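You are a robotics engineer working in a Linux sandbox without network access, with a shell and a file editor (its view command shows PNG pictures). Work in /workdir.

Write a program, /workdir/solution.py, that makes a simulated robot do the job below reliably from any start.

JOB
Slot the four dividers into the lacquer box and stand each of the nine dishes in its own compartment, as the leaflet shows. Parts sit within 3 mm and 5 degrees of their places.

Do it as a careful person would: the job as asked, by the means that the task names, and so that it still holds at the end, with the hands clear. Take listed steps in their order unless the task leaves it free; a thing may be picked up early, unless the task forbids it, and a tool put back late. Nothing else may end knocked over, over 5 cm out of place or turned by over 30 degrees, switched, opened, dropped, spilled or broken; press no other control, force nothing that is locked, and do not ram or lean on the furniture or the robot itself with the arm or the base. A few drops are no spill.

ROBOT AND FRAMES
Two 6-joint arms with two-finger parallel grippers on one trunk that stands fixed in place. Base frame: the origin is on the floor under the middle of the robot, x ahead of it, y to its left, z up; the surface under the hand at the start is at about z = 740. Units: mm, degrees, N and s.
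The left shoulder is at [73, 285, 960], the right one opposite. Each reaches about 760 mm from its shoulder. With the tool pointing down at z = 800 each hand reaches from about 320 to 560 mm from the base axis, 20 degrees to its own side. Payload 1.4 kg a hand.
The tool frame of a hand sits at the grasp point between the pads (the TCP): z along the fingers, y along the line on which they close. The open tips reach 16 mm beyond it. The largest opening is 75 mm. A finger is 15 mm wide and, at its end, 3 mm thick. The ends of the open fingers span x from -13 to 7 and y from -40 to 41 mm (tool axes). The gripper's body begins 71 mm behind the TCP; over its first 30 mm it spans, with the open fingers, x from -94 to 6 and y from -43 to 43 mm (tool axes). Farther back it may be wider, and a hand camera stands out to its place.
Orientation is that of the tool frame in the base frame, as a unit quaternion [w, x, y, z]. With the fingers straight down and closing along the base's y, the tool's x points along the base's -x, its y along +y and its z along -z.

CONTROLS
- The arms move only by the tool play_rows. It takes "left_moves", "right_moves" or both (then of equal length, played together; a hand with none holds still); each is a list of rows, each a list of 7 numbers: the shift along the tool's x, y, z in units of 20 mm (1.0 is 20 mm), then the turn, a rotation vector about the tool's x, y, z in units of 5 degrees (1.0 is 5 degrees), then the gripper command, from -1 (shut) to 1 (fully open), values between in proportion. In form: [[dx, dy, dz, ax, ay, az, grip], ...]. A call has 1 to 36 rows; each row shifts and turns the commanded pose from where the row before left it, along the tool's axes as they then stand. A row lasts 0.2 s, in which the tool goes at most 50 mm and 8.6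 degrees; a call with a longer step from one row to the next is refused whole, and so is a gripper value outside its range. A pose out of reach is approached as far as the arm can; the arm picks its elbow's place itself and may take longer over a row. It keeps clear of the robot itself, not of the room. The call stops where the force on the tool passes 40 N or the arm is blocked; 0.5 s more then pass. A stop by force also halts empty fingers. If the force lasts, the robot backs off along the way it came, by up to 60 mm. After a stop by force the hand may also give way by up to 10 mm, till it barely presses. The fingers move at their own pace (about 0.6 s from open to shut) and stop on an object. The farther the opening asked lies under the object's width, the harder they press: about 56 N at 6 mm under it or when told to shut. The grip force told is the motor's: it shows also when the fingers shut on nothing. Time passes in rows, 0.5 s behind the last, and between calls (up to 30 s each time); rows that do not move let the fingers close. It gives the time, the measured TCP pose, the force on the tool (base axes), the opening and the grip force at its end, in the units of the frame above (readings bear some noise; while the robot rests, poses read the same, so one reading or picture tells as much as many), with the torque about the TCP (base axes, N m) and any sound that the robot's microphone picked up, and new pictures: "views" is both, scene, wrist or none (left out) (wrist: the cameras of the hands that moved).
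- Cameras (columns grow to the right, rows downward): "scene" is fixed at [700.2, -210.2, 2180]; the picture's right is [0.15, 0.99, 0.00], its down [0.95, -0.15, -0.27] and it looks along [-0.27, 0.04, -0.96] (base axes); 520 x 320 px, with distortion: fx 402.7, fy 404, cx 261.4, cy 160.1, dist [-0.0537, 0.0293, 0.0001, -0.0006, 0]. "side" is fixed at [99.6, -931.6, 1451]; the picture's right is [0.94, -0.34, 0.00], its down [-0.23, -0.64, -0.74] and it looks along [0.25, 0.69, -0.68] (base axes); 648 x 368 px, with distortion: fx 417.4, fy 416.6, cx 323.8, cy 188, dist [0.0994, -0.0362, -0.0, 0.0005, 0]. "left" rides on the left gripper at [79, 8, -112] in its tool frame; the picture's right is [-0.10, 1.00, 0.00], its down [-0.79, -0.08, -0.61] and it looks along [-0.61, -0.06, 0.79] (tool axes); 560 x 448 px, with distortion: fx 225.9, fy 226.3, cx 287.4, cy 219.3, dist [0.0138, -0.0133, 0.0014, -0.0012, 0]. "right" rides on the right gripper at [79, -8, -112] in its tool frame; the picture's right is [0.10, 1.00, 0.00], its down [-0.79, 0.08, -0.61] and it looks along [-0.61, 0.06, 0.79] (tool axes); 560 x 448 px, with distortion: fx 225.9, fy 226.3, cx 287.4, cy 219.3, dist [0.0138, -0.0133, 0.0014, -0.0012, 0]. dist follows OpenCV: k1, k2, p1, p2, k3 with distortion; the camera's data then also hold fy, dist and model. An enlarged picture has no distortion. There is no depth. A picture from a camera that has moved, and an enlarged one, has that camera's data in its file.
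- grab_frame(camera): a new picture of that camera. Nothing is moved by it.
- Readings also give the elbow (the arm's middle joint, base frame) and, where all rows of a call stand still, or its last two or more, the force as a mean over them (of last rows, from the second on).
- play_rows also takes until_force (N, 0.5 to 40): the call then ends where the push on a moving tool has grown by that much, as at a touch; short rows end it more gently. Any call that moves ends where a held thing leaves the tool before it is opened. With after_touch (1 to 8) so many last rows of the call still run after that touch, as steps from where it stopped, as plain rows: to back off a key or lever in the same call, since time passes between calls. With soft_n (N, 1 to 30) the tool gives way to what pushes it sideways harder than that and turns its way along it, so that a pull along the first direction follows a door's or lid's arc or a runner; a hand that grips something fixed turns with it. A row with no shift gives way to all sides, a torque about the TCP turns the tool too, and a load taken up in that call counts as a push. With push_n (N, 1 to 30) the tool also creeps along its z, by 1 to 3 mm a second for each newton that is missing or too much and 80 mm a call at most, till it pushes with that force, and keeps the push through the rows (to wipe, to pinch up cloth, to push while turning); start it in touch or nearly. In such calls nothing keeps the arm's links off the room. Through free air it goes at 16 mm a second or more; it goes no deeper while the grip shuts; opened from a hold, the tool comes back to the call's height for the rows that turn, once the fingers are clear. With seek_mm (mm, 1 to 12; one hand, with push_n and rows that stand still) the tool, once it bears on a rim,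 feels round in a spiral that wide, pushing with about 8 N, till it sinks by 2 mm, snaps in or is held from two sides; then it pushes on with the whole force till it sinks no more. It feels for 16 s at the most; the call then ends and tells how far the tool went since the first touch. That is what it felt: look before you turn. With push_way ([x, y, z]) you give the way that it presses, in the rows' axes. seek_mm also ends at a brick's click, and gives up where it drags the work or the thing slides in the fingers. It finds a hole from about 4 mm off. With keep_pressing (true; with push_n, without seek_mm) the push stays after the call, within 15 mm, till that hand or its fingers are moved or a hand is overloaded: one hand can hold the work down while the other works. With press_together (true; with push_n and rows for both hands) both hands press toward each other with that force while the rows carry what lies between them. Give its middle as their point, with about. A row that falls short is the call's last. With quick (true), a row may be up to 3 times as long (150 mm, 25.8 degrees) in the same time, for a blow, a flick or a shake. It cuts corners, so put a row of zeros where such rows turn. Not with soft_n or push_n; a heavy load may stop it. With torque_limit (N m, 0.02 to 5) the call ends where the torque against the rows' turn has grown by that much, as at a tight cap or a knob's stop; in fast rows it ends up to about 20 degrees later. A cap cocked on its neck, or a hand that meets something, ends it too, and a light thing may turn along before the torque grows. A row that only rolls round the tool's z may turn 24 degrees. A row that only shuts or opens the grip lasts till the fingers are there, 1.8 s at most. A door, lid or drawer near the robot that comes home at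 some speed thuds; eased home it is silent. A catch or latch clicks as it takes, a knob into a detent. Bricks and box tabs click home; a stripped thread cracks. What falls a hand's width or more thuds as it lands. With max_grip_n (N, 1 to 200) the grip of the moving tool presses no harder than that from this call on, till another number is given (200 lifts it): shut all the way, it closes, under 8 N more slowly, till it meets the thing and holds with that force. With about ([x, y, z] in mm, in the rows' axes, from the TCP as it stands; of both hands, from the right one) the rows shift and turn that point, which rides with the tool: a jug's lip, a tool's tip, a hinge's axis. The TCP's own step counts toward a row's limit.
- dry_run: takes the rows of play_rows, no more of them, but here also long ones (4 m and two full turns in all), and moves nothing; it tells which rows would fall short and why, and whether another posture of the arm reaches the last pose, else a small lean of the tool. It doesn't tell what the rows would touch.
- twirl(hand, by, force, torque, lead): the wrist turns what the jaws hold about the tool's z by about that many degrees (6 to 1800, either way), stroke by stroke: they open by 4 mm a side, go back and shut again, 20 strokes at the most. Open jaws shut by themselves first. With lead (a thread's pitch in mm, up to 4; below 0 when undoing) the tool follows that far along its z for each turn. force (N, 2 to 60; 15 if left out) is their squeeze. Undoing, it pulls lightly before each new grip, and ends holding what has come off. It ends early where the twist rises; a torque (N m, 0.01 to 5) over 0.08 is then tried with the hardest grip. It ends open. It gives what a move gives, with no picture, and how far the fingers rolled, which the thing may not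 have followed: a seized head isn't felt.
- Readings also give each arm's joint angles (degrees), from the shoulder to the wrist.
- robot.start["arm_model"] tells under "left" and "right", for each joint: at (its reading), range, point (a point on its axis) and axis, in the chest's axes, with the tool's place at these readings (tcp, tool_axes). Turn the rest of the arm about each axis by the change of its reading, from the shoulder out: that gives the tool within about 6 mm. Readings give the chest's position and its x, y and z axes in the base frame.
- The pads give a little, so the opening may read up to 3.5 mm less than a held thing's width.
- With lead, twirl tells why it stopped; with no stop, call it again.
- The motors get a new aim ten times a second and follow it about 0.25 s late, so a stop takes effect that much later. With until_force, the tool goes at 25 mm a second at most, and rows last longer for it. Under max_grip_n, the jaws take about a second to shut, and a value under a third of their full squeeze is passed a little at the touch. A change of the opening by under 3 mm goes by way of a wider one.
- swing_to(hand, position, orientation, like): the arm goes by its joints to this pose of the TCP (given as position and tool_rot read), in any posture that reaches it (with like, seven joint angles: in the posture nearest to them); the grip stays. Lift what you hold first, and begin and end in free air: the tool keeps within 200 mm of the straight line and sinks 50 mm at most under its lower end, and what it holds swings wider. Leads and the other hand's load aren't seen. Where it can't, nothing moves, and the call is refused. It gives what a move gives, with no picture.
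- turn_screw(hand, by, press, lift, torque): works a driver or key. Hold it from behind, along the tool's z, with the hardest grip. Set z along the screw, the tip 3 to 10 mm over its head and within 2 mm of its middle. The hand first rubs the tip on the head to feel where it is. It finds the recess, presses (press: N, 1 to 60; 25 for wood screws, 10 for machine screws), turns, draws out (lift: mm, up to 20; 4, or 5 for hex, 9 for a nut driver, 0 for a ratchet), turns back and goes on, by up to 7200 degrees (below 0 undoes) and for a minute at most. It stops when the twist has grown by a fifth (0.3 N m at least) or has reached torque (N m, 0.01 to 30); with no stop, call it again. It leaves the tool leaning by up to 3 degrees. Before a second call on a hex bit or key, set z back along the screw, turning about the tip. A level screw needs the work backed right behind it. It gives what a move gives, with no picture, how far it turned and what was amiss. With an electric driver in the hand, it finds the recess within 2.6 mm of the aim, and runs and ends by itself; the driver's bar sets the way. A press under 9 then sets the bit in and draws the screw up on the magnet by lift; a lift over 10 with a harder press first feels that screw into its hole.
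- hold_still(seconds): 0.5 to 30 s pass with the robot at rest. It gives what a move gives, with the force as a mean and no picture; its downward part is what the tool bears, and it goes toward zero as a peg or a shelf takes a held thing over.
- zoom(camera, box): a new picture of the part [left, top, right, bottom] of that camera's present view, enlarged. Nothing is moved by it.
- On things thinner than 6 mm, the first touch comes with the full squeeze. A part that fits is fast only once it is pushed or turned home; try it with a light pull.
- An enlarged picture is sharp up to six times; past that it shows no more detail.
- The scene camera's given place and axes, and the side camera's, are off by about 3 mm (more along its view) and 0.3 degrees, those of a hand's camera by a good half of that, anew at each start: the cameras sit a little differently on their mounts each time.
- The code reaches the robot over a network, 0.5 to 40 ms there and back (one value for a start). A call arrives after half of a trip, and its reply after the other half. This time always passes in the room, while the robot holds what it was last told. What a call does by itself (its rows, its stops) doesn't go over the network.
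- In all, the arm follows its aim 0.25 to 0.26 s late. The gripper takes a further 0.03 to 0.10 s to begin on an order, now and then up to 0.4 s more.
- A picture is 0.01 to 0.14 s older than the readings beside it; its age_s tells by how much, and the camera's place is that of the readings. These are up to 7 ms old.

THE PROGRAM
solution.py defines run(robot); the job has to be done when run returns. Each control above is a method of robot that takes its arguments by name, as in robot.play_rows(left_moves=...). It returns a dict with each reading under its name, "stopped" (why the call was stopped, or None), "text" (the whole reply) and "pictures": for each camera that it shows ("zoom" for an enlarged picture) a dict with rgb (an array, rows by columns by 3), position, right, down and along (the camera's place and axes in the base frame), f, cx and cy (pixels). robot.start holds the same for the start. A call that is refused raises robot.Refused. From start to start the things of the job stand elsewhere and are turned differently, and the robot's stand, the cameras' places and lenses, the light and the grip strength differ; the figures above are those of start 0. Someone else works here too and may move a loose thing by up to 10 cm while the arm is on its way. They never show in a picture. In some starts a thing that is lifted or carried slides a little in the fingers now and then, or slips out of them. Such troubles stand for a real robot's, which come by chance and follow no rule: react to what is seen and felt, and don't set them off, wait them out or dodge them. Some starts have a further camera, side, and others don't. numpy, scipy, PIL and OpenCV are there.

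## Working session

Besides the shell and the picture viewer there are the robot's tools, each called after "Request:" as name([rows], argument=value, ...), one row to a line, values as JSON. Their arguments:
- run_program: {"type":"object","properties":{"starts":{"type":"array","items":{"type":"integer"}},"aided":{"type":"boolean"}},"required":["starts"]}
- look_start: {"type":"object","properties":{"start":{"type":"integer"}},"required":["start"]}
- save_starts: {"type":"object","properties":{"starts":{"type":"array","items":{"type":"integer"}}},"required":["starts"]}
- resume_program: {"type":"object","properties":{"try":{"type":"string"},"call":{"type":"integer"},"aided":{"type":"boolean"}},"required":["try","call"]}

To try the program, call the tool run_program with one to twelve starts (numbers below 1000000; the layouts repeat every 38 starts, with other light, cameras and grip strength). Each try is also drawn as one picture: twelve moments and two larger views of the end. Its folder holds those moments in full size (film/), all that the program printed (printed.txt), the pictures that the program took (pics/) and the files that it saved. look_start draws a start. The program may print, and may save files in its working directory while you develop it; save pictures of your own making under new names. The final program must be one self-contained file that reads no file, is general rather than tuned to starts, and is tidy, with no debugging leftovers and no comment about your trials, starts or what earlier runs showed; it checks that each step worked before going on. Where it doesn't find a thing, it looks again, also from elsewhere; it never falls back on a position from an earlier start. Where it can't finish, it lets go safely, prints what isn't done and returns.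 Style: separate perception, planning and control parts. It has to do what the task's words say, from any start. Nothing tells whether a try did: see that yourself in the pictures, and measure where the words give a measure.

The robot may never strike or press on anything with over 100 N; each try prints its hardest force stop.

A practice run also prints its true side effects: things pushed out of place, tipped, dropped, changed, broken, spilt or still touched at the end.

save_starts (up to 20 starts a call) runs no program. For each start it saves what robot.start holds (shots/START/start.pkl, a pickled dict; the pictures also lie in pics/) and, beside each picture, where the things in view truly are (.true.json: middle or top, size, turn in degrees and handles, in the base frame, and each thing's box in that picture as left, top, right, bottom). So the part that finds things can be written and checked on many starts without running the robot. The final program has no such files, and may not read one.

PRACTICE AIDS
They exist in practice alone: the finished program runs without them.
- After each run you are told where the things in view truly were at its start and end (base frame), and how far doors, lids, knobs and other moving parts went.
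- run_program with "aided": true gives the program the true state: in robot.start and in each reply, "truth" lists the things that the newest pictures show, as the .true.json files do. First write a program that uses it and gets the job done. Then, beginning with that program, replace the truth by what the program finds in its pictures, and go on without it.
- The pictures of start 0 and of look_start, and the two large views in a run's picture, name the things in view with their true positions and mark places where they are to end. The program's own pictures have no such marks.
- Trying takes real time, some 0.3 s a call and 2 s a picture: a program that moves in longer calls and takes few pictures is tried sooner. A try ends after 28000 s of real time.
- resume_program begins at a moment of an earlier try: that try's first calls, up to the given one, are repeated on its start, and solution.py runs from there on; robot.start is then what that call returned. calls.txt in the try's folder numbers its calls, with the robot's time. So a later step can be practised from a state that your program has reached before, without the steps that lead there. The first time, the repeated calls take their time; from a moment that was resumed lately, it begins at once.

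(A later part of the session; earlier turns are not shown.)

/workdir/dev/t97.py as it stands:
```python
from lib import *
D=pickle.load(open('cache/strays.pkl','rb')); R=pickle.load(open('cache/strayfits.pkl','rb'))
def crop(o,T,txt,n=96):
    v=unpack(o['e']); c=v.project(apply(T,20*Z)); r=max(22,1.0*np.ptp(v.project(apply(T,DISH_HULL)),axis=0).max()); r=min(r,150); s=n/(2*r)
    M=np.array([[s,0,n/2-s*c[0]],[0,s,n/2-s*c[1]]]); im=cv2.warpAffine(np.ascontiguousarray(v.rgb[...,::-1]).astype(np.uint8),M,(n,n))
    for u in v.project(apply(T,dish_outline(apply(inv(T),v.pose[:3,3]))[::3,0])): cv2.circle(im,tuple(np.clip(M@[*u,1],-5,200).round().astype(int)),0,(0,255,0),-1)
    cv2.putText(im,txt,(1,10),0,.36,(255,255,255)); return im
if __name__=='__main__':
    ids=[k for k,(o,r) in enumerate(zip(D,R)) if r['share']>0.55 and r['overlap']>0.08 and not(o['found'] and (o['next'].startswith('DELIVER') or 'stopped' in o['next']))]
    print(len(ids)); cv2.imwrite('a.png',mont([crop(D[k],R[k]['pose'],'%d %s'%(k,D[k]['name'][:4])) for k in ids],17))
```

```bash
cd /workdir; wc -l src/*.py; cat src/p3_survey.py
```

```text
   163 src/p0_base.py
   162 src/p1_edges.py
   188 src/p2_shapes.py
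   273 src/p3_survey.py
   470 src/p4_plan.py
   207 src/p5_arm.py
   593 src/p6_job.py
  2056 total


# ======================================================================================================
# Perception: the table as the fixed camera shows it
# ======================================================================================================

TABLE_COLOUR = np.array([165.0, 133.0, 92.0])

# How each dish looks from above: red, green, blue and their spread in rings from its middle out to its rim.
DISH_RINGS = (0, 7, 13, 18, 22, 25.5)
DISH_LOOKS = {
    "black bean": ((42, 39, 37, 27), (43, 40, 38, 25), (41, 38, 35, 24), (53, 49, 45, 39), (173, 166, 157, 62)),
    "egg roll": ((217, 186, 66, 19), (214, 185, 65, 21), (206, 171, 72, 39), (97, 71, 38, 68), (69, 66, 81, 38)),
    "kelp roll": ((91, 81, 53, 81), (73, 71, 48, 66), (56, 53, 37, 33), (57, 47, 25, 35), (161, 136, 75, 51)),
    "fish cake": ((207, 156, 164, 66), (200, 135, 153, 57), (154, 100, 110, 76), (76, 57, 52, 62), (81, 68, 56, 38)),
    "prawn": ((96, 84, 49, 37), (188, 109, 75, 63), (161, 101, 69, 67), (68, 76, 49, 36), (86, 120, 104, 34)),
    "chestnut": ((176, 134, 24, 49), (205, 166, 42, 56), (170, 130, 32, 54), (113, 79, 29, 36), (114, 79, 82, 32)),
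    "lotus root": ((219, 211, 197, 49), (183, 172, 154, 75), (208, 199, 182, 63), (137, 132, 113, 98),
                   (90, 96, 61, 32)),
    "salmon roe": ((176, 63, 29, 26), (171, 62, 27, 23), (165, 60, 28, 24), (120, 51, 32, 39), (140, 120, 109, 44)),
    "carrot": ((142, 129, 46, 46), (180, 108, 41, 55), (153, 85, 36, 74), (101, 54, 32, 49), (164, 119, 115, 49)),
}
DISH_GLAZES = {"black bean": (210, 207, 196), "egg roll": (70, 89, 136), "kelp roll": (198, 170, 69),
               "fish cake": (62, 52, 49), "prawn": (76, 145, 134), "chestnut": (125, 79, 119),
               "lotus root": (91, 120, 62), "salmon roe": (167, 162, 148), "carrot": (220, 171, 174)}
DISH_LIES = [pose(Z * height, turn(tilt * axis))
             for tilt, count in ((0, 3), (30, 6), (60, 10), (90, 18), (120, 10), (150, 6), (180, 1))
             for axis in circle(count) for height in ((-6, 10, 24) if tilt < 45 else (0,))]


def wooden(chart):
    """The cells that have about the colour of the table top."""
    return ((chart.red > 70) & (np.abs(chart.green - 0.8 * chart.red) < 0.12 * chart.red)
            & (np.abs(chart.blue - 0.55 * chart.red) < 0.17 * chart.red))


def white_balance(view):
    """The gains that give the table top its usual colour."""
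    chart = Chart(view, TABLE_Z, 10.0, (330, -550), (900, 650))
    wood = wooden(chart)
    return TABLE_COLOUR / np.median(chart.rgb[wood], 0) if wood.sum() > 300 else np.ones(3)


def stitched(whole, tiles, scale):
    """One sharp view from enlarged parts of a picture, each brought to the exposure of the whole."""
    def lens(view):
        return np.array([[view.focal[0], 0, view.centre[0]], [0, view.focal[1], view.centre[1]], [0, 0, 1]]
                        ) @ view.pose[:3, :3].T

    size = tuple(int(length) for length in whole.size * scale)
    total, weights = np.zeros(size[::-1] + (3,), np.float32), np.full(size[::-1] + (1,), 1e-6, np.float32)
    for tile in tiles:
        pixels = np.stack(np.meshgrid(*map(np.arange, tile.size)), -1)
        rays = np.dstack([pixels, np.ones(pixels.shape[:2])]) @ inv(lens(tile)).T
        wanted = whole.colours(whole.project(whole.pose[:3, 3] + 1000 * rays))
        gain = (cv2.blur(wanted, (81, 81)) + 2) / (cv2.blur(tile.rgb, (81, 81)) + 2)
        weight = np.minimum(pixels, tile.size - 1 - pixels).min(-1, keepdims=True).astype(np.float32)
        warp = np.diag([scale, scale, 1.0]) @ lens(whole) @ inv(lens(tile))
        total += cv2.warpPerspective(tile.rgb * gain * weight, warp, size)
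        weights += cv2.warpPerspective(weight, warp, size)[..., None]
    right, down, along, position = whole.pose[:3].T
    (focal_x, focal_y), (centre_x, centre_y) = whole.focal * scale, whole.centre * scale
    return View(dict(rgb=total / weights * white_balance(whole), position=position, right=right, down=down, along=along,
                     f=focal_x, fy=focal_y, cx=centre_x, cy=centre_y))


class Chart:
    """A view redrawn on a level plane. Rows run along x and columns along y."""

    def __init__(self, view, height, step, low=WORK_AREA[0], high=WORK_AREA[1]):
        self.step = step
        self.places = np.dstack(np.meshgrid(np.arange(low[0], high[0], step), np.arange(low[1], high[1], step),
                                            [height], indexing="ij"))
        pixels = view.project(self.places)
        self.rgb = view.colours(pixels) * view.shows(pixels)[..., None]
        self.red, self.green, self.blue = np.moveaxis(self.rgb, -1, 0)

    def offsets(self, reach, yaw=0.0):
        """The coordinates of a kernel's cells, in axes turned by yaw."""
        span = np.arange(-int(reach / self.step), int(reach / self.step) + 1) * self.step
        return np.moveaxis(np.dstack(np.meshgrid(span, span, indexing="ij")) @ turn(Z * yaw)[:2, :2], -1, 0)

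    @staticmethod
    def mean_under(image, cells):
        return cv2.filter2D(image.astype(np.float32), -1, (cells / cells.sum()).astype(np.float32),
                            borderType=cv2.BORDER_CONSTANT)

    def rectangles(self, mask, half, border, yaws):
        """For each cell, how well a rectangle there is filled by the mask with a free border, and its best yaw."""
        scores = []
        for yaw in yaws:
            along, across = self.offsets(np.hypot(*half) + 1.5 * border, yaw)
            beyond = np.maximum(np.abs(along) - half[0], np.abs(across) - half[1])
            scores.append(self.mean_under(mask, beyond <= 0) - self.mean_under(mask, (beyond > 0) & (beyond <= border)))
        return np.max(scores, 0), np.asarray(yaws)[np.argmax(scores, 0)]

    def peaks(self, score, least, spacing):
        """The cells that are the best of their neighbourhood, the best first."""
        window = np.ones((2 * int(spacing / self.step) + 1,) * 2, np.uint8)
        cells = np.argwhere((score >= least) & (score == cv2.dilate(score, window)))
        return sorted(map(tuple, cells), key=lambda cell: -score[cell])


def find_table(view):
    """The least and the greatest x and y of the table top within the work area."""
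    chart = Chart(view, TABLE_Z, 6.0)
    top = cv2.morphologyEx(np.uint8(wooden(chart) & (chart.blue < 0.68 * chart.red)), cv2.MORPH_OPEN, np.ones((4, 4)))
    return np.percentile(chart.places[top > 0, :2], (0, 100), 0) if top.any() else np.array(WORK_AREA)


def find_box(view, filled):
    """The box's pose, or None. filled lists the dividers that are in it."""
    chart = Chart(view, TABLE_Z + BOX_TOP, 4.0)
    lacquer = np.clip(4 * (chart.red - chart.green - 2 * np.abs(chart.green - chart.blue)) / (chart.red + 20) - 1, 0, 1)
    score, yaw = chart.rectangles(lacquer, (BOX_INNER, BOX_INNER), 16, range(-45, 45, 3))
    guesses = [level_pose(chart.places[cell] - Z * BOX_TOP, yaw[cell]) for cell in chart.peaks(score, 0.04, 30)[:4]]
    fit = best_fit(view, lambda eye: box_outline(eye, filled), guesses, (5, 5, 0.01, 0.01, 0.01, 2))
    return fit.pose if fit.holds(0.6) else None


def find_leaflet(view):
    """The pose of the middle of the leaflet's lower edge, or None."""
    chart = Chart(view, TABLE_Z, 4.0, low=(330, -550), high=(1000, 600))
    paper = ((chart.blue > 0.74 * chart.red) & (chart.blue < 1.1 * chart.red) & (chart.blue > 115)).astype(np.uint8)
    patches, _ = cv2.findContours(paper, cv2.RETR_EXTERNAL, cv2.CHAIN_APPROX_SIMPLE)
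    if not patches:
        return None
    sheet = cv2.fillConvexPoly(0 * paper, cv2.convexHull(max(patches, key=cv2.contourArea)), 1)
    guesses = []
    for yaw in range(-20, 21, 5):
        back, along = chart.offsets(LEAFLET_HALF + 50, yaw)
        inside = (back > 0) & (back < 25) & (np.abs(along) < LEAFLET_HALF)
        around = (np.abs(back) < 25) & (np.abs(along) < LEAFLET_HALF + 35) & ~inside
        score = chart.mean_under(sheet, inside) - chart.mean_under(sheet, around)
        guesses += [level_pose(chart.places[cell], yaw) for cell in chart.peaks(score, 0.4, 40)[:1]]
    fit = best_fit(view, leaflet_outline, guesses, (6, 10, 0.01, 0.01, 0.01, 2))
    return fit.pose if fit.holds(0.4) else None


def find_racked_bars(view):
    """The dividers that stand on the blue tray, as (kind, pose)."""
    chart = Chart(view, TRAY_Z + BAR_TOP / 2, 2.5)
    tray = ((chart.blue > 1.15 * chart.red) & (chart.blue > 62)).astype(np.uint8)
    gaps = cv2.morphologyEx(tray, cv2.MORPH_BLACKHAT, np.ones((13, 13), np.uint8))
    score, yaw = chart.rectangles(gaps, (BAR_HALF, 6), 12, range(-40, 41, 2))
    bars, doubt = [], (4, 3, 0.01, 0.01, 0.01, 1)
    for cell in chart.peaks(score, 0.15, 25)[:8]:
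        guess = level_pose(chart.places[cell] - Z * BAR_TOP / 2, yaw[cell])
        fits = {kind: fit_shape(view, partial(bar_outline, kind=kind, ground="tray"), guess, doubt)
                for kind in ("plain", "black")}
        kind = "plain" if looks_plain(view, fits["plain"].pose) else "black"
        if fits[kind].holds(0.55) and all(distance(fits[kind].pose, other) > 20 for _, other in bars):
            bars.append((kind, fits[kind].pose))
    return bars


def looks_plain(view, bar):
    top = apply(bar, np.linspace((-100, 0, BAR_TOP), (100, 0, BAR_TOP), 40))
    red, green, blue = np.median(view.colours(view.project(top)[None])[0], 0)
    return green > 1.1 * blue + 8


def ring_looks(chart):
    """For each cell, the mean colour and its spread in each ring round it."""
    radius = np.hypot(*chart.offsets(DISH_RINGS[-1]))
    layers = np.dstack([chart.rgb, (chart.rgb ** 2).sum(-1)])
    rings = np.stack([chart.mean_under(layers, (radius >= inner) & (radius < outer))
                      for inner, outer in zip(DISH_RINGS, DISH_RINGS[1:])], 2)
    rings[..., 3] = np.sqrt(np.maximum(rings[..., 3] - (rings[..., :3] ** 2).sum(-1), 0))
    return rings


def dish_likeness(chart):
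    """For each dish and cell, how alike the rings round the cell are to that dish, whatever the light."""
    def pattern(rings):
        level = rings[..., :3].mean((-1, -2), keepdims=True) * np.float32([1, 1, 1, 0])
        flat = (rings - level).reshape(rings.shape[:-2] + (-1,))
        return flat / np.hypot(np.linalg.norm(flat, axis=-1, keepdims=True), 20)

    seen, flaw = pattern(ring_looks(chart)), 0.6 * np.maximum(0.55 - roundness(chart), 0)
    return {name: seen @ pattern(np.float32(look)) - flaw for name, look in DISH_LOOKS.items()}


def roundness(chart):
    """For each cell, how well the edges at a lip's distance run round it, from -1 to 1."""
    along_x, along_y = np.gradient(chart.rgb, axis=(0, 1))
    strength = (along_x ** 2 + along_y ** 2).sum(-1) + 20
    doubled = [(along_x ** 2 - along_y ** 2).sum(-1) / strength, 2 * (along_x * along_y).sum(-1) / strength]
    x, y = chart.offsets(DISH_RADIUS + 2)
    lip, angle = np.abs(np.hypot(x, y) - (DISH_RADIUS + DISH_MOUTH) / 2) < 2.5, np.arctan2(y, x)
    kernels = [lip * wave(2 * angle) / lip.sum() for wave in (np.cos, np.sin)]
    return sum(cv2.filter2D(part, -1, kernel) for part, kernel in zip(doubled, kernels))


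def find_dishes(view, box):
    """The pose of each dish that can be seen standing."""
    chart = Chart(view, TRAY_Z - 2 + DISH_RIM, 1.6)
    sightings = [(score[cell], name, chart.places[cell])
                 for name, score in dish_likeness(chart).items() for cell in chart.peaks(score, 0.8, 20)[:4]]
    dishes = {}
    for _, name, rim in sorted(sightings, key=lambda sighting: -sighting[0]):
        sunk = np.abs(apply(inv(box), rim)[:2]).max() < BOX_OUTER
        if sunk:
            rim = view.on_plane(view.project(rim), TABLE_Z + BOX_FLOOR + DISH_RIM)[0]
        place = rim - Z * DISH_RIM
        if name not in dishes and all(np.linalg.norm(place - other[:3, 3]) > 45 for other in dishes.values()):
            fit = fit_shape(view, partial(dish_outline, sunk=sunk), pose(place), (1.5, 1.5, 0.01, 0.01, 0.01, 0.01))
            if fit.holds(0.5):
                dishes[name] = fit.pose
    return dishes


def glaze_likeness(rgb, name):
    """How alike these colours are to the glaze of a dish, from 0 to 1."""
    red, green, blue = np.moveaxis(np.log((rgb + 12) / np.add(DISH_GLAZES[name], 12)), -1, 0)
    return np.exp(-8 * (red - green) ** 2 - 5.5 * (green - blue) ** 2 - (red + green + blue) ** 2 / 9)


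def find_glaze(view, name):
    """Places where the glaze of a dish shows in a patch of its size, the likeliest first."""
    chart = Chart(view, TABLE_Z + BOX_FLOOR + DISH_RADIUS, 3.0)
    glaze, radius = glaze_likeness(chart.rgb, name), np.hypot(*chart.offsets(45))
    score = chart.mean_under(glaze, radius < DISH_RADIUS) - 1.5 * chart.mean_under(glaze, np.abs(radius - 39) < 6)
    return [chart.places[cell] for cell in chart.peaks(score, 0.12, 30)]


def fit_stray_dish(view, name, point, floor):
    """The pose of a dish near this point, whichever way it lies, or None. Outline and glaze both have to fit."""
    glaze, centre = glaze_likeness(view.smooth, name), Z * DISH_TOP / 2

    def overlap(dish):
        solids = [apply(dish, DISH_WALL), apply(dish, DISH_BASE)]
        body, near = (view.covered(solids, margin) > view.hidden for margin in (0, 10))
        food = (view.covered([apply(dish, DISH_FOOD)], 0) > 0) & (apply(inv(dish), view.pose[:3, 3])[2] > DISH_RIM)
        return glaze[body > food].sum() / ((body > food).sum() + glaze[near > body].sum() + 0.2 * glaze[food].sum() + 1)

    def refit(guess, doubt, freedom=2.0):
        return fit_shape(view, dish_outline, guess, [doubt] * 2 + [doubt * freedom] * 4, pose(apply(guess, centre)))

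    def at_rest(fit, tilt, anchor, height, margin):
        """The dish as it would rest on the floor at this tilt, with its anchor at this height, if that fits as well."""
        (resting,) = view.on_plane(view.project(apply(fit.pose, anchor)), floor + height)
        righting = turn(unit(np.cross(Z, fit.pose[:3, 2])) * (tilt - tilt_of(fit.pose)))
        settled = refit(pose(resting, righting @ fit.pose[:3, :3]) @ pose(-anchor), 1.5, 0.1)
        return settled if settled.share >= fit.share - margin else fit

    guesses, chance = [pose(point) @ lie @ pose(-centre) for lie in DISH_LIES], np.random.default_rng(0)
    for doubt, keep in ((6, 12), (3, 6), (1.5, 1)):
        fits = [refit(pose(chance.normal(size=3) * doubt * (0.5, 0.5, 1)) @ guess, doubt) for guess in guesses]
        fits = sorted(fits, key=lambda fit: -fit.share - overlap(fit.pose))[:keep]
        guesses = [fit.pose for fit in fits] * 2
    (fit,) = fits
    if tilt_of(fit.pose) < 45:
        fit = at_rest(fit, 0, Z * DISH_RIM, DISH_RIM, 0.2 if fit.pose[2, 3] < floor - 3 else 0.0)
    elif abs(tilt_of(fit.pose) - 90) < 12:
        fit = at_rest(fit, 90, centre, DISH_RADIUS, 0.2)
    sound = fits[0].holds(0.75, 60) and overlap(fit.pose) > 0.2 and apply(fit.pose, centre)[2] > floor + 10
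    return fit.pose if sound else None


def find_free_spots(view, things):
    """Places among the things where a dish can stand: the wood of the table or of a tray runs on all round them."""
    chart = Chart(view, TRAY_Z - 2, 4.0)
    red, green, blue = np.moveaxis(np.log(cv2.GaussianBlur(chart.rgb, (0, 0), 1) + 10), -1, 0)
    disc = (np.hypot(*chart.offsets(DISH_RADIUS + 22)) < DISH_RADIUS + 20).astype(np.uint8)
    change = sum(cv2.morphologyEx(layer, cv2.MORPH_GRADIENT, disc) for layer in (green / 3, red - green, green - blue))
    among = cv2.convexHull(np.float32([frame[:2, 3] for frame in things]))
    spots = []
    for place in chart.places[(change < 0.42) & (red > blue + 0.2)]:
        if (cv2.pointPolygonTest(among, tuple(place[:2]), False) > 0
                and all(np.linalg.norm(place - other) > 26 for other in spots)):
            spots.append(place)
    return [pose(place) for place in spots]
```

```bash
cd /workdir; cat dev/t98.py; echo ------; cat dev/t101.py; echo ------; cat dev/t102.py; echo -----; cat dev/t99.py
```

```text
from t97 import *
TRUE={0,1,3,8,9,10,18,28,30,34,40,41,52,53,55,56,57,58,61,64,66,67,81,82,104,*range(107,112),136,*range(142,148),*range(180,189),199,200,*range(203,210),215,220,223,224,240,245,247,248,268}
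TRUE|={k for k,o in enumerate(D) if o['found'] and (o['next'].startswith('DELIVER') or 'stopped' in o['next'])}
def feats(view,dish,name):
    body=view.covered([apply(dish,DISH_WALL),apply(dish,DISH_BASE)],0)
    cs=cv2.findContours(body,cv2.RETR_EXTERNAL,cv2.CHAIN_APPROX_NONE)[0]
    if not cs: return [0]*5
    rim=cs[0][:,0].astype(float); out=unit(rim-rim.mean(0))
    px=rim[:,None]+out[:,None]*np.array([-5,-3.5,-2,2,3,4])[:,None]
    c=np.log(view.colours(px)+12); ok=view.shows(px).all(1)
    if ok.sum()<10: return [0]*5
    d=(c[:,:3].mean(1)-c[:,3:].mean(1))[ok]
    step=np.sqrt(8*(d[:,0]-d[:,1])**2+5.5*(d[:,1]-d[:,2])**2+d.sum(1)**2/9)
    food=(view.covered([apply(dish,DISH_FOOD)],0)>0)&(apply(inv(dish),view.pose[:3,3])[2]>DISH_RIM)
    g=glaze_likeness(view.smooth,name)[(body>view.hidden)>food]
    return [*np.percentile(step,(15,30,50)),g.mean(),np.median(g)]
if __name__=='__main__':
    F=np.array([[r['share'],r['count'],r['overlap'],r['high'],*feats(unpack(o['e']),r['pose'],o['name'])] for o,r in zip(D,R)]); T=np.array([k in TRUE for k in range(len(D))])
    for j,n in enumerate('share count overlap high s15 s30 s50 gmean gmed'.split()): print(n,'true',np.percentile(F[T,j],(0,2,5,10,50)),'false',np.percentile(F[~T,j],(50,90,95,98,100)))
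    print('true low'); [print(k,D[k]['name'],F[k]) for k in np.flatnonzero(T&((F[:,0]<.78)|(F[:,2]<.25)|(F[:,5]<.6)))]
    print('false high'); [print(k,D[k]['name'],F[k]) for k in np.flatnonzero(~T&(F[:,0]>.6)&(F[:,2]>.15)&(F[:,5]>.45))]
------
from t100 import *
from t98 import D,R,TRUE
TRUE-={14,21,23,24,45,48,49,51}
if not os.path.exists('cache/fallen_scene.pkl'):
    out=[]; seen=set()
    for k in sorted(TRUE):
        o,r=D[k],R[k]; m=apply(r['pose'],20*Z); key=(o['run'],o['name'],tuple((m[:2]/20).round()))
        if tilt_of(r['pose'])<20 or key in seen: continue
        seen.add(key); L=runlog(o['run']); j=max(j for j in range(o['i']) if not L[j]['wrist'])
        out.append((o['run'],o['name'],m,dict(o['e'],view=L[j]['view'],wrist=False)))
    pickle.dump(out,open('cache/fallen_scene.pkl','wb'))
FA=pickle.load(open('cache/fallen_scene.pkl','rb'))
def fallen(fn):
    s=''
    for run,n,m,e in FA:
        v=unpack(e); lf=e.get('leaflet'); printed=v.covered([] if lf is None else [apply(lf,LEAFLET_HULL)],0)
        P=[p for p in fn(v,n) if v.shows(v.project(p),printed) and 130<p[0]<860 and -680<p[1] and all(np.linalg.norm(p-apply(x,DISH_MIDDLE))>35 for k,x in e['dishes'].items() if k!=n)]
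        s+='%s%d '%(n[:2],min(9,next((k for k,p in enumerate(P) if np.linalg.norm((p-m)[:2])<18),9)))
    print(s)
def colour_step(a,b):
    red, green, blue = np.moveaxis(np.log(np.add(a,12) / np.add(b, 12)), -1, 0)
    return np.sqrt(8 * (red - green) ** 2 + 5.5 * (green - blue) ** 2 + (red + green + blue) ** 2 / 9)
def fg2(view,name,r0=16,r1=38,w=0.7,pc=20,cap=0.6):
    chart = Chart(view, TABLE_Z + BOX_FLOOR + DISH_RADIUS-5, 4.0)
    rays=unit(chart.places-view.pose[:3,3]); a=unit(np.cross(rays,Y)); b=np.cross(rays,a)
    px=np.array([[view.project(chart.places+r*(x*a+y*b)) for x,y,_ in circle(12)] for r in (r0,r1)])
    inner,outer=np.array([[view.colours(p) for p in ring] for ring in px])
    like=lambda c:np.exp(-colour_step(c,DISH_GLAZES[name])**2)
    score=((like(inner)*view.shows(px[0])).mean(0)-w*like(outer).mean(0))*np.minimum(np.percentile(colour_step(inner,outer),pc,0),cap)/cap
    score=cv2.GaussianBlur(score,(0,0),1)
    return [chart.places[c] for c in chart.peaks(score,0.06,30)]
if __name__=='__main__':
    fallen(find_glaze)
    for kw in ({},dict(w=.4)):
        t=time.time(); fallen(partial(fg2,**kw)); print((time.time()-t)/len(FA)); ranks(partial(fg2,**kw))
------
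from t101 import *
def fg3(view,name,r0=16,r1=38,w=0.7,pc=20,cap=0.6):
    chart = Chart(view, TABLE_Z + BOX_FLOOR + DISH_RADIUS, 4.0)
    rays=unit(chart.places-view.pose[:3,3]); a=unit(np.cross(rays,Y)); b=np.cross(rays,a)
    px=np.array([[view.project(chart.places+r*(x*a+y*b)) for x,y,_ in circle(12)] for r in (r0,r1)])
    inner,outer=np.array([[view.colours(p) for p in ring] for ring in px])
    like=lambda c:np.exp(-colour_step(c,DISH_GLAZES[name])**2)
    score=((like(inner)*view.shows(px[0])).mean(0)-w*like(outer).mean(0))*np.minimum(np.percentile(colour_step(inner,outer),pc,0),cap)/cap
    score=cv2.GaussianBlur(score,(0,0),1)
    return [(chart.places[c],score[c]) for c in chart.peaks(score,0.03,30)]
def test(v,n,m,e,kw):
    lf=e.get('leaflet'); printed=v.covered([] if lf is None else [apply(lf,LEAFLET_HULL)],0); (m,)=v.on_plane(v.project(m),772.7)
    P=[(p,s) for p,s in fg3(v,n,**kw) if v.shows(v.project(p),printed) and 130<p[0]<860 and -680<p[1] and all(np.linalg.norm(p-apply(x,DISH_MIDDLE))>35 for k,x in e['dishes'].items() if k!=n)]
    k=next((k for k,(p,s) in enumerate(P) if np.linalg.norm((p-m)[:2])<25),None)
    return '%s-'%n[:2] if k is None else '%s%d:%02d'%(n[:2],k,100*P[k][1])
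def both(kw):
    s=' '.join(test(unpack(e),n,m,e,kw) for run,n,m,e in FA)+'\n'
    for run,i,e in O[::2]:
        v=unpack(e); lay=Layout(e['box']); printed=v.covered([apply(e['leaflet'],LEAFLET_HULL)],0)
        for n,d in e['dishes'].items():
            m=apply(d,18*Z)
            if not(lay.in_box(m) or tilt_of(d)>3 or not v.shows(v.project(apply(d,DISH_HULL)),v.hidden|printed).all()): s+=test(v,n,m,e,kw)+' '
    return s
if __name__=='__main__':
    import multiprocessing as mp
    for s in mp.Pool(2).map(both,[dict(w=.6),dict(w=.6,r0=14,r1=35,cap=.8)]): print(s)
-----
from t98 import *
TRUE-={14,21,23,24,45,48,49,51}
F=np.array([[r['share'],r['count'],r['overlap'],r['high'],*feats(unpack(o['e']),r['pose'],o['name'])] for o,r in zip(D,R)]); T=np.array([k in TRUE for k in range(len(D))])
m=F[:,0]+F[:,2]+np.minimum(F[:,4],.45); ok=(F[:,3]>10)&(F[:,3]<58)&(F[:,4]>.2)
print('true',[(k,m[k].round(2),ok[k]) for k in np.argsort(m) if T[k] and (m[k]<1.6 or not ok[k])])
print('false',[(k,m[k].round(2)) for k in np.argsort(-m) if not T[k] and ok[k]])
L=runlog('050_start196'); txt=open('/workdir/runs/050_start196/printed.txt').read()
ids=[i for i,e in enumerate(L) if e['wrist'] and e['call']>500 and e['tool'][2,3]>920]; print(ids)
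ims=[]
for i in ids[-8:]:
    v=unpack(L[i]); P=find_glaze(v,'carrot'); print(i,L[i]['side'],L[i]['tool'][:3,3].round(),[tuple(p[:2].astype(int).tolist()) for p in P][:7], v.project(np.array([775,-320,762.])).round())
    ims.append(cv2.resize(shown(L[i],1,False),None,fx=.7,fy=.7))
cv2.imwrite('a.png',mont(ims,4))
print([tuple(p[:2].astype(int).tolist()) for p in find_glaze(unpack(L[150]),'carrot')])
```

```bash
cd /workdir; cat src/p6_job.py | head -330
```

```text
# ======================================================================================================
# Control: the job
# ======================================================================================================

BAR_GRIP, DISH_GRIP = 45.0, 30.0
LOW_CORNER = pose(-X * BAR_HALF)
ENTRY_GAPS = (2.0, 3.6, 1.0)    # how far from the wall a divider's end is let down, try by try
WALL_PULL = -4.0                # a divider's end is drawn this far past the wall, so that it stays against it
WELL_PLACED = 2.0               # a dish that is farther than this from its place is set again
MOST_IDLE_STEPS = 40            # so many steps in a row may pass with no further part in its place


def first_found(what, sightings):
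    for found in sightings:
        if found is not None:
            return found
    raise Trouble(f"the {what} is nowhere to be seen")


class Job:
    def __init__(self, robot):
        self.robot, self.layout = robot, Layout()
        self.arms = {side: Arm(robot, side) for side in ("right", "left")}
        self.models = {side: arm.model for side, arm in self.arms.items()}
        self.arm = self.arms["right"]       # the one at work; the other is parked
        self.load, self.calibrated = None, False
        self.bar_rest = None                # where a divider can be stood on the tray again
        self.unchecked = None               # the slot that a divider was brought to, until it has been looked at
        self.unsure = set()                 # dishes that may have fallen over
        self.fetched = []                   # the dishes that a hand has gone for, once for each time
        self.reached_for = set()            # dishes that the fingers have gone down to
        self.allowances = {}                # how far off to aim a dish that has missed its place before
        self.perch = None                   # the posture in free air from which the hand has gone down to work

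    # ---- Getting about

    def travel(self, joints):
        arm, load = self.arm, self.load
        balls = hand_balls(arm.side, max(arm.width, arm.opening))
        path = route(arm.model, arm.joints, joints, np.concatenate([balls, load.balls()]) if load else balls,
                     self.layout.solids(arm.model), load and load.pose) if np.isfinite(joints).all() else None
        if path is None:
            raise Trouble(f"the {arm.side} arm has no clear way")
        self.perch = None
        arm.sweep(path)
        self.perch = joints

    def travel_to(self, tool):
        self.travel(self.arm.model.joints(tool))

    def park(self):
        joints = PARKED[self.arm.side].copy()
        if self.load:
            joints[3] = min(joints[3] - np.degrees(np.arcsin(self.load.grasp.tool[0, 2])), JOINT_MAX[3] - 2)
        if np.abs(self.arm.joints - joints).max() > 5:
            self.travel(joints)

    def use(self, side):
        if self.arm.side != side:
            self.park()
            self.arm, self.perch = self.arms[side], None
            self.arm.take_stock()
        return self.arm

    def fold_arms(self):
        for side, arm in self.arms.items():
            arm.take_stock()
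            folded = np.concatenate([arm.joints[:1], PARKED[side][1:]])
            arm.follow(np.concatenate([glide(arm.model, arm.joints, folded), glide(arm.model, folded, PARKED[side])]))
        self.arm.take_stock()

    def back_off(self):
        """After a setback, bring the hand into free air and see whether it still holds its part."""
        arm, perch, self.perch = self.arm, self.perch, None
        arm.model.setbacks.append(arm.joints)
        if perch is not None:
            arm.follow(glide(arm.model, arm.joints, perch, pace=0.4))
        try:
            arm.take_stock()
        except self.robot.Refused:
            self.park()
            arm.take_stock()
        if self.load:
            self.load.stopover, self.load.setbacks = None, self.load.setbacks + 1
            if not self.holds(self.load.name):
                self.carry(None)

    def carry(self, load):
        self.load, self.arm.weight = load, DISH_WEIGHT if load and load.name in CELLS else 0.0

    def holds(self, name, squarely=False):
        least, most = (45 if squarely else 35, 54) if name in CELLS else (1.2, 7.5)
        return least < self.arm.width < most

    def take(self, load, force):
        opening = self.arm.opening
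        self.arm.grip(0, max_grip_n=force)
        if not self.holds(load.name, squarely=True):
            self.arm.grip(opening)
            raise Trouble(f"the fingers missed the {title(load.name)}")
        self.carry(load)

    def release(self):
        self.arm.grip(DISH_OPENING - 2 if self.load.name in CELLS else BAR_RELEASE)
        self.carry(None)

    def put_aside(self, anywhere=False):
        """Stand the held part outside the box if it can be. Pressing it down a little sets it level in the fingers."""
        arm, load, layout = self.arm, self.load, self.layout
        if load.name in CELLS:
            cells = filter(partial(layout.has_room, load.name), (layout.box @ cell for cell in CELLS.values()))
            places = [*layout.rests(load.name, arm.tool, cells=False), *cells]
        else:
            places = [self.bar_rest] + [raised(layout.box @ slot, BAR_TOP) for _, slot in SLOTS if anywhere]
        place, way = self.choose_rest(places)
        goal = place @ inv(load.pose)
        self.travel_to(pose(way) @ goal)
        arm.settle(raised(goal, 6), load.pose, (3, 1.5, 3, 1, 1, 1))
        arm.step(raised(goal, -4), load.pose, pace=0.25)
        self.release()
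        self.unchecked = None
        arm.step(pose(way) @ goal)

    def choose_rest(self, places):
        rest = plan_rest(self.arm.model, self.layout, self.load, places)
        if rest is None:
            raise Trouble(f"there is no place within reach for the {title(self.load.name)}")
        return rest

    # ---- Looking

    def table_view(self):
        whole = View(self.robot.grab_frame(camera="scene")["pictures"]["scene"])
        size = whole.size * 0.35
        corners = [(whole.size - size) * (column, row) for row in (0, 0.5, 1) for column in (0, 0.5, 1)]
        return stitched(whole, [enlarged(self.robot, "scene", corner, size) for corner in corners], 3)

    def views(self):
        """Views of the table: the fixed camera's, then those of the hands from one place after another."""
        self.park()
        yield self.table_view()
        for side in [self.arm.side] if self.load else self.arms:
            for tool in lookouts(self.models[side], self.layout):
                yield self.look_from(side, tool)

    def look_from(self, side, tool):
        arm = self.use(side)
        if not self.load:
            arm.opening = FULL_OPENING
        self.travel_to(tool)
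        return arm.look()

    def survey(self):
        """Look over the table afresh. Only what is in the box is carried over, and only if it is still there."""
        before, views = self.layout, self.views()
        view = next(views)
        before.leaflet = find_leaflet(view)
        box = first_found("box", (find_box(other, before.filled) for other in itertools.chain([view], views)))
        racked, dishes = find_racked_bars(view), find_dishes(view, box)
        racked += [(kind, box @ inv(before.box) @ bar) for kind, bar in before.racked if before.in_box(bar[:3, 3])]
        if self.load:
            dishes.pop(self.load.name, None)
        self.unsure |= {name for name, dish in before.dishes.items()
                        if name not in dishes or distance(dish, dishes[name]) > 12 or tilt_of(dish) > FALLEN}
        placed = {name for name in before.placed & set(dishes) if distance(dishes[name], box @ CELLS[name]) < 3}
        self.unsure -= placed
        standing = [dish for name, dish in dishes.items() if name not in self.unsure]
        spots = find_free_spots(view, [box, *standing, *(bar for _, bar in racked), *before.spots]) + standing
        self.layout = Layout(box, before.leaflet, racked, before.filled, dishes, placed, spots, find_table(view))

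    def sight_box(self, view, guess, doubt, share=0.6):
        """The box as the hand's camera places it."""
        solids = [apply(guess @ inv(self.layout.box) @ frame, DISH_HULL) for frame in self.layout.dishes.values()]
        hidden = view.hidden | view.covered(solids + ([self.load.corners(self.arm.tool)] if self.load else []))
        fit = fit_box(view, self.layout.filled, guess, doubt, self.arm.tool, hidden, share)
        if not fit.holds(share, 40):
            raise Trouble("the hand's camera does not show the box where it was")
        return fit.pose

    def calibrate(self):
        """Learn the arms' errors from views of the box. They count only if the box has stayed in its place."""
        box = self.layout.box
        for side in self.arms:
            arm, misses = self.use(side), 0
            arm.model.forget()
            for tool in calibration_views(arm.model, self.layout):
                self.travel_to(tool)
                try:
                    seen = self.sight_box(arm.look(), box, 4 if arm.model.sightings else 9, 0.68)
                    arm.model.learn(arm.joints, box @ inv(seen) @ arm.tool)
                except Trouble:
                    misses += 1
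                    if misses > 2:
                        raise
        self.survey()
        if np.any(np.abs(twist(box, self.layout.box)) > (2, 2, 2, 1, 1, 0.6)):
            raise Trouble("the box has moved")
        self.calibrated = True

    # ---- Dividers

    def sight_bar(self, kind, guess, doubt):
        """A standing divider as the hand's camera places it. One in the box has no room to be far off."""
        view, ground = self.arm.look(), "box" if self.layout.in_box(guess[:3, 3]) else "tray"
        fit = fit_shape(view, partial(bar_outline, kind=kind, ground=ground), guess,
                        np.minimum(doubt, 2) if ground == "box" else doubt, pose(self.arm.tool[:3, 3], guess[:3, :3]))
        if not (fit.holds(0.5) and (ground == "box" or bar_ends_there(view, fit.pose, kind, ground))):
            raise Trouble(f"the hand's camera does not show the {title(kind)} where it was")
        return fit.pose

    def sight_held_bar(self, view):
        """Note how the divider over the box sits in the fingers, where it may have slid or sagged."""
        arm, load = self.arm, self.load
        bar, pads = arm.tool @ between_pads(load.pose, BAR_TOP), apply(arm.tool, 10 * Z)
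        close = arm.look_closer(view, [pads, *apply(bar, [(-BAR_HALF - 10, 0, height) for height in (-5, BAR_TOP)])])
        pivot, outline = pose(pads, bar[:3, :3]), partial(bar_outline, kind=load.name, ground="box")
        steepness = unit(apply(inv(bar @ LOW_CORNER), view.pose[:3, 3]))[2]     # end on, a slide does not show
        fits = [fit_shape(close, outline, pivot @ nudge((0, 0, 0, 0, sag, 0)) @ inv(pivot) @ bar,
                          (slide * steepness, 0.7, slide / 3, 0.2, 2.5, 0.2), pivot)
                for slide, sag in ((0.7, 0), (3, 0), (3, 7), (3, -6))]
        fits = [fit for fit in fits if fit.holds(0.6, 12) and bar_ends_there(close, fit.pose, load.name, "box")]
        if not fits:
            raise Trouble(f"the hand's camera does not show the {title(load.name)} in the fingers")
        best = max(fit.share for fit in fits)
        load.pose = inv(arm.tool) @ next(fit.pose for fit in fits if fit.share > best - max(0.04, 3 / fit.count))
        if tilt_of(load.grasp.tool @ load.pose) > 3:
            load.grasp = replace(load.grasp, tool=inv(load.pose))

    def search_bar(self, kind):
        bars = (bar for view in self.views() for other, bar in find_racked_bars(view) if other == kind)
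        self.layout.racked.append((kind, first_found(title(kind), bars)))

    def fetch_bar(self, kind, slot):
        layout = self.layout
        choice = [index for index, (other, _) in enumerate(layout.racked) if other == kind]
        choice = [index for index in choice if layout.in_box(layout.racked[index][1][:3, 3])] or choice
        moves = {index: plan_bar(self.models, layout, index, slot) for index in choice}
        index = min(filter(moves.get, moves), key=lambda index: moves[index].cost, default=None)
        if index is None:
            raise Trouble(f"no {title(kind)} is within reach")
        self.take_bar(index, moves[index])

    def take_bar(self, index, move):
        """Go down on a standing divider and lift it. While one is in its slot, the box tells where it is."""
        arm, layout, hold = self.use(move.side), self.layout, move.grasp.tool
        kind, bar = layout.racked[index][0], layout.racked[index][1] @ move.pick.spin
        focus, slack = pose(rotation=hold[:3, :3].T), (2.5, 1.5, 2, 1, 0.7, 0.6)
        seat = inv(layout.box) @ bar
        seated = any(distance(seat, slot) < 1 for _, slot in SLOTS)

        def sight(doubt=(2, 2, 0.05, 0.01, 0.01, 0.4)):
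            nonlocal bar
            if seated:
                bar = self.sight_box(arm.look(), bar @ inv(seat), doubt[0]) @ seat
            else:
                bar = self.sight_bar(kind, bar, doubt)
            return bar @ hold

        for tool in [] if seated else side_views(arm.model, layout, bar)[:1]:
            arm.opening = FULL_OPENING
            self.travel_to(tool)
            sight((7, 7, 3, 0.1, 0.3, 1))
        arm.opening = BAR_OPENING
        self.travel_to(pose(move.pick.way) @ bar @ hold)
        goal = sight((3, 3, 0.05, 0.01, 0.01, 0.6))
        arm.settle(pose(0.4 * move.pick.way) @ goal, focus, (3, 3, 3, 1, 1, 1))
        arm.settle(goal, focus, slack)
        goal = arm.align(sight, focus, slack)
        self.take(Load(kind, between_pads(inv(arm.tool) @ bar, BAR_TOP), move.grasp), BAR_GRIP)
        del layout.racked[index]
        if self.bar_rest is None or not layout.in_box(bar[:3, 3]) and distance(bar, self.bar_rest) > 15:
            self.bar_rest = layout.beside(bar)
        arm.step(raised(arm.tool, 14), self.load.pose, (1, 1, 2, 1, 0.5, 0.5), pace=0.25)
        if seated:
            sight()
            self.load.pose = self.load.pose @ pose(X * (inv(arm.tool @ self.load.pose) @ bar)[0, 3])
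        arm.step(pose(move.pick.way) @ goal)

    def insert_bar(self, slot, way, gap):
        """Dip the end under the camera into its slot, draw it to the wall, then let the far end feel its way in."""
        arm, load, box = self.arm, self.load, self.layout.box

        def at(depth, gap, aside=0.0, slope=BAR_SLOPE, swing=0.0):
            return box @ slot @ entry_pose(depth, gap, aside, slope, swing) @ inv(load.pose)

        def sight(depth, gap):
            nonlocal box
            box = self.sight_box(arm.look(), box, 1.5)
            return at(depth, gap)

        self.travel_to(pose(way) @ box @ slot @ showing_pose(load.grasp))
        view = arm.look()
        self.sight_held_bar(view)
        box, corner = self.sight_box(view, box, 4), load.pose @ LOW_CORNER
        arm.settle(at(-7, gap), corner, (1.5, 1.5, 2, 0.6, 0.5, 0.5))
        arm.align(partial(sight, -4, gap), corner, (0.9, 0.9, 2.2, 1.3, 0.8, 0.35))
        arm.step(at(5, gap - 0.5), corner, (0.5, 0.5, 1.5, 2, 1.2, 0.3), pace=0.15)
        slack = (0.5, 0.5, 1, 1.5, 1, 0.15)
        arm.feel_along([at(5 + 0.4 * row, max(WALL_PULL, -1.5 * row), aside)
                        for row, aside in enumerate((0, 0, 0, 1.5, 2.5, 0, -1.5, -2.5, 0, 0))], corner, slack)
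        short, aside, high = arm.miss(sight(8, 0), corner)[:3]
        entered = abs(short) < 3 and abs(aside) < 2 and high < 4
        if entered:
            arm.feel_along([at(10 + row, WALL_PULL, swing=swing)
                            for row, swing in enumerate((0, 0, 0, 0, 0, 0.4, 0.8, 0, -0.4, -0.8, 0))], corner, slack)
            arm.feel_along([at(21, -1, slope=slope) for slope in np.linspace(BAR_SLOPE, -0.3, 7)], corner, slack)
            sight(0, 0)
            ends = apply(inv(box @ slot) @ arm.tool @ load.pose, [-X * BAR_HALF, X * BAR_HALF])
            entered = ends[:, 2].max() < 14
        if not entered:
            arm.step(at(-8, 1.5), corner, slack, pace=0.25)
        return entered

    def inspect_bar(self, kind):
        """Look from the side whether a divider has gone right down. If not, note where it stands."""
        layout, slot, outline = self.layout, self.unchecked, partial(bar_outline, kind=kind, ground="box")
        for tool in side_views(self.arm.model, layout, layout.box @ slot)[:3]:
            view = self.look_from(self.arm.side, tool)
            box = self.sight_box(view, layout.box, 4)
            home = fit_shape(view, outline, box @ slot, (0.5, 0.3, 0.4, 0.5, 0.1, 0.1))
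            high = best_fit(view, outline, [box @ slot @ stand for stand in HIGH_STANDS], (3, 2, 3, 2, 1.5, 1))
            if home.holds(max(0.45, high.share - 0.3)):
                layout.filled.append((kind, slot))
                break
            if high.holds(0.55):
                layout.racked.append((kind, layout.box @ inv(box) @ high.pose))
                break
        else:
            raise Trouble(f"the {title(kind)} is not to be seen in its slot")
        self.unchecked = None
```

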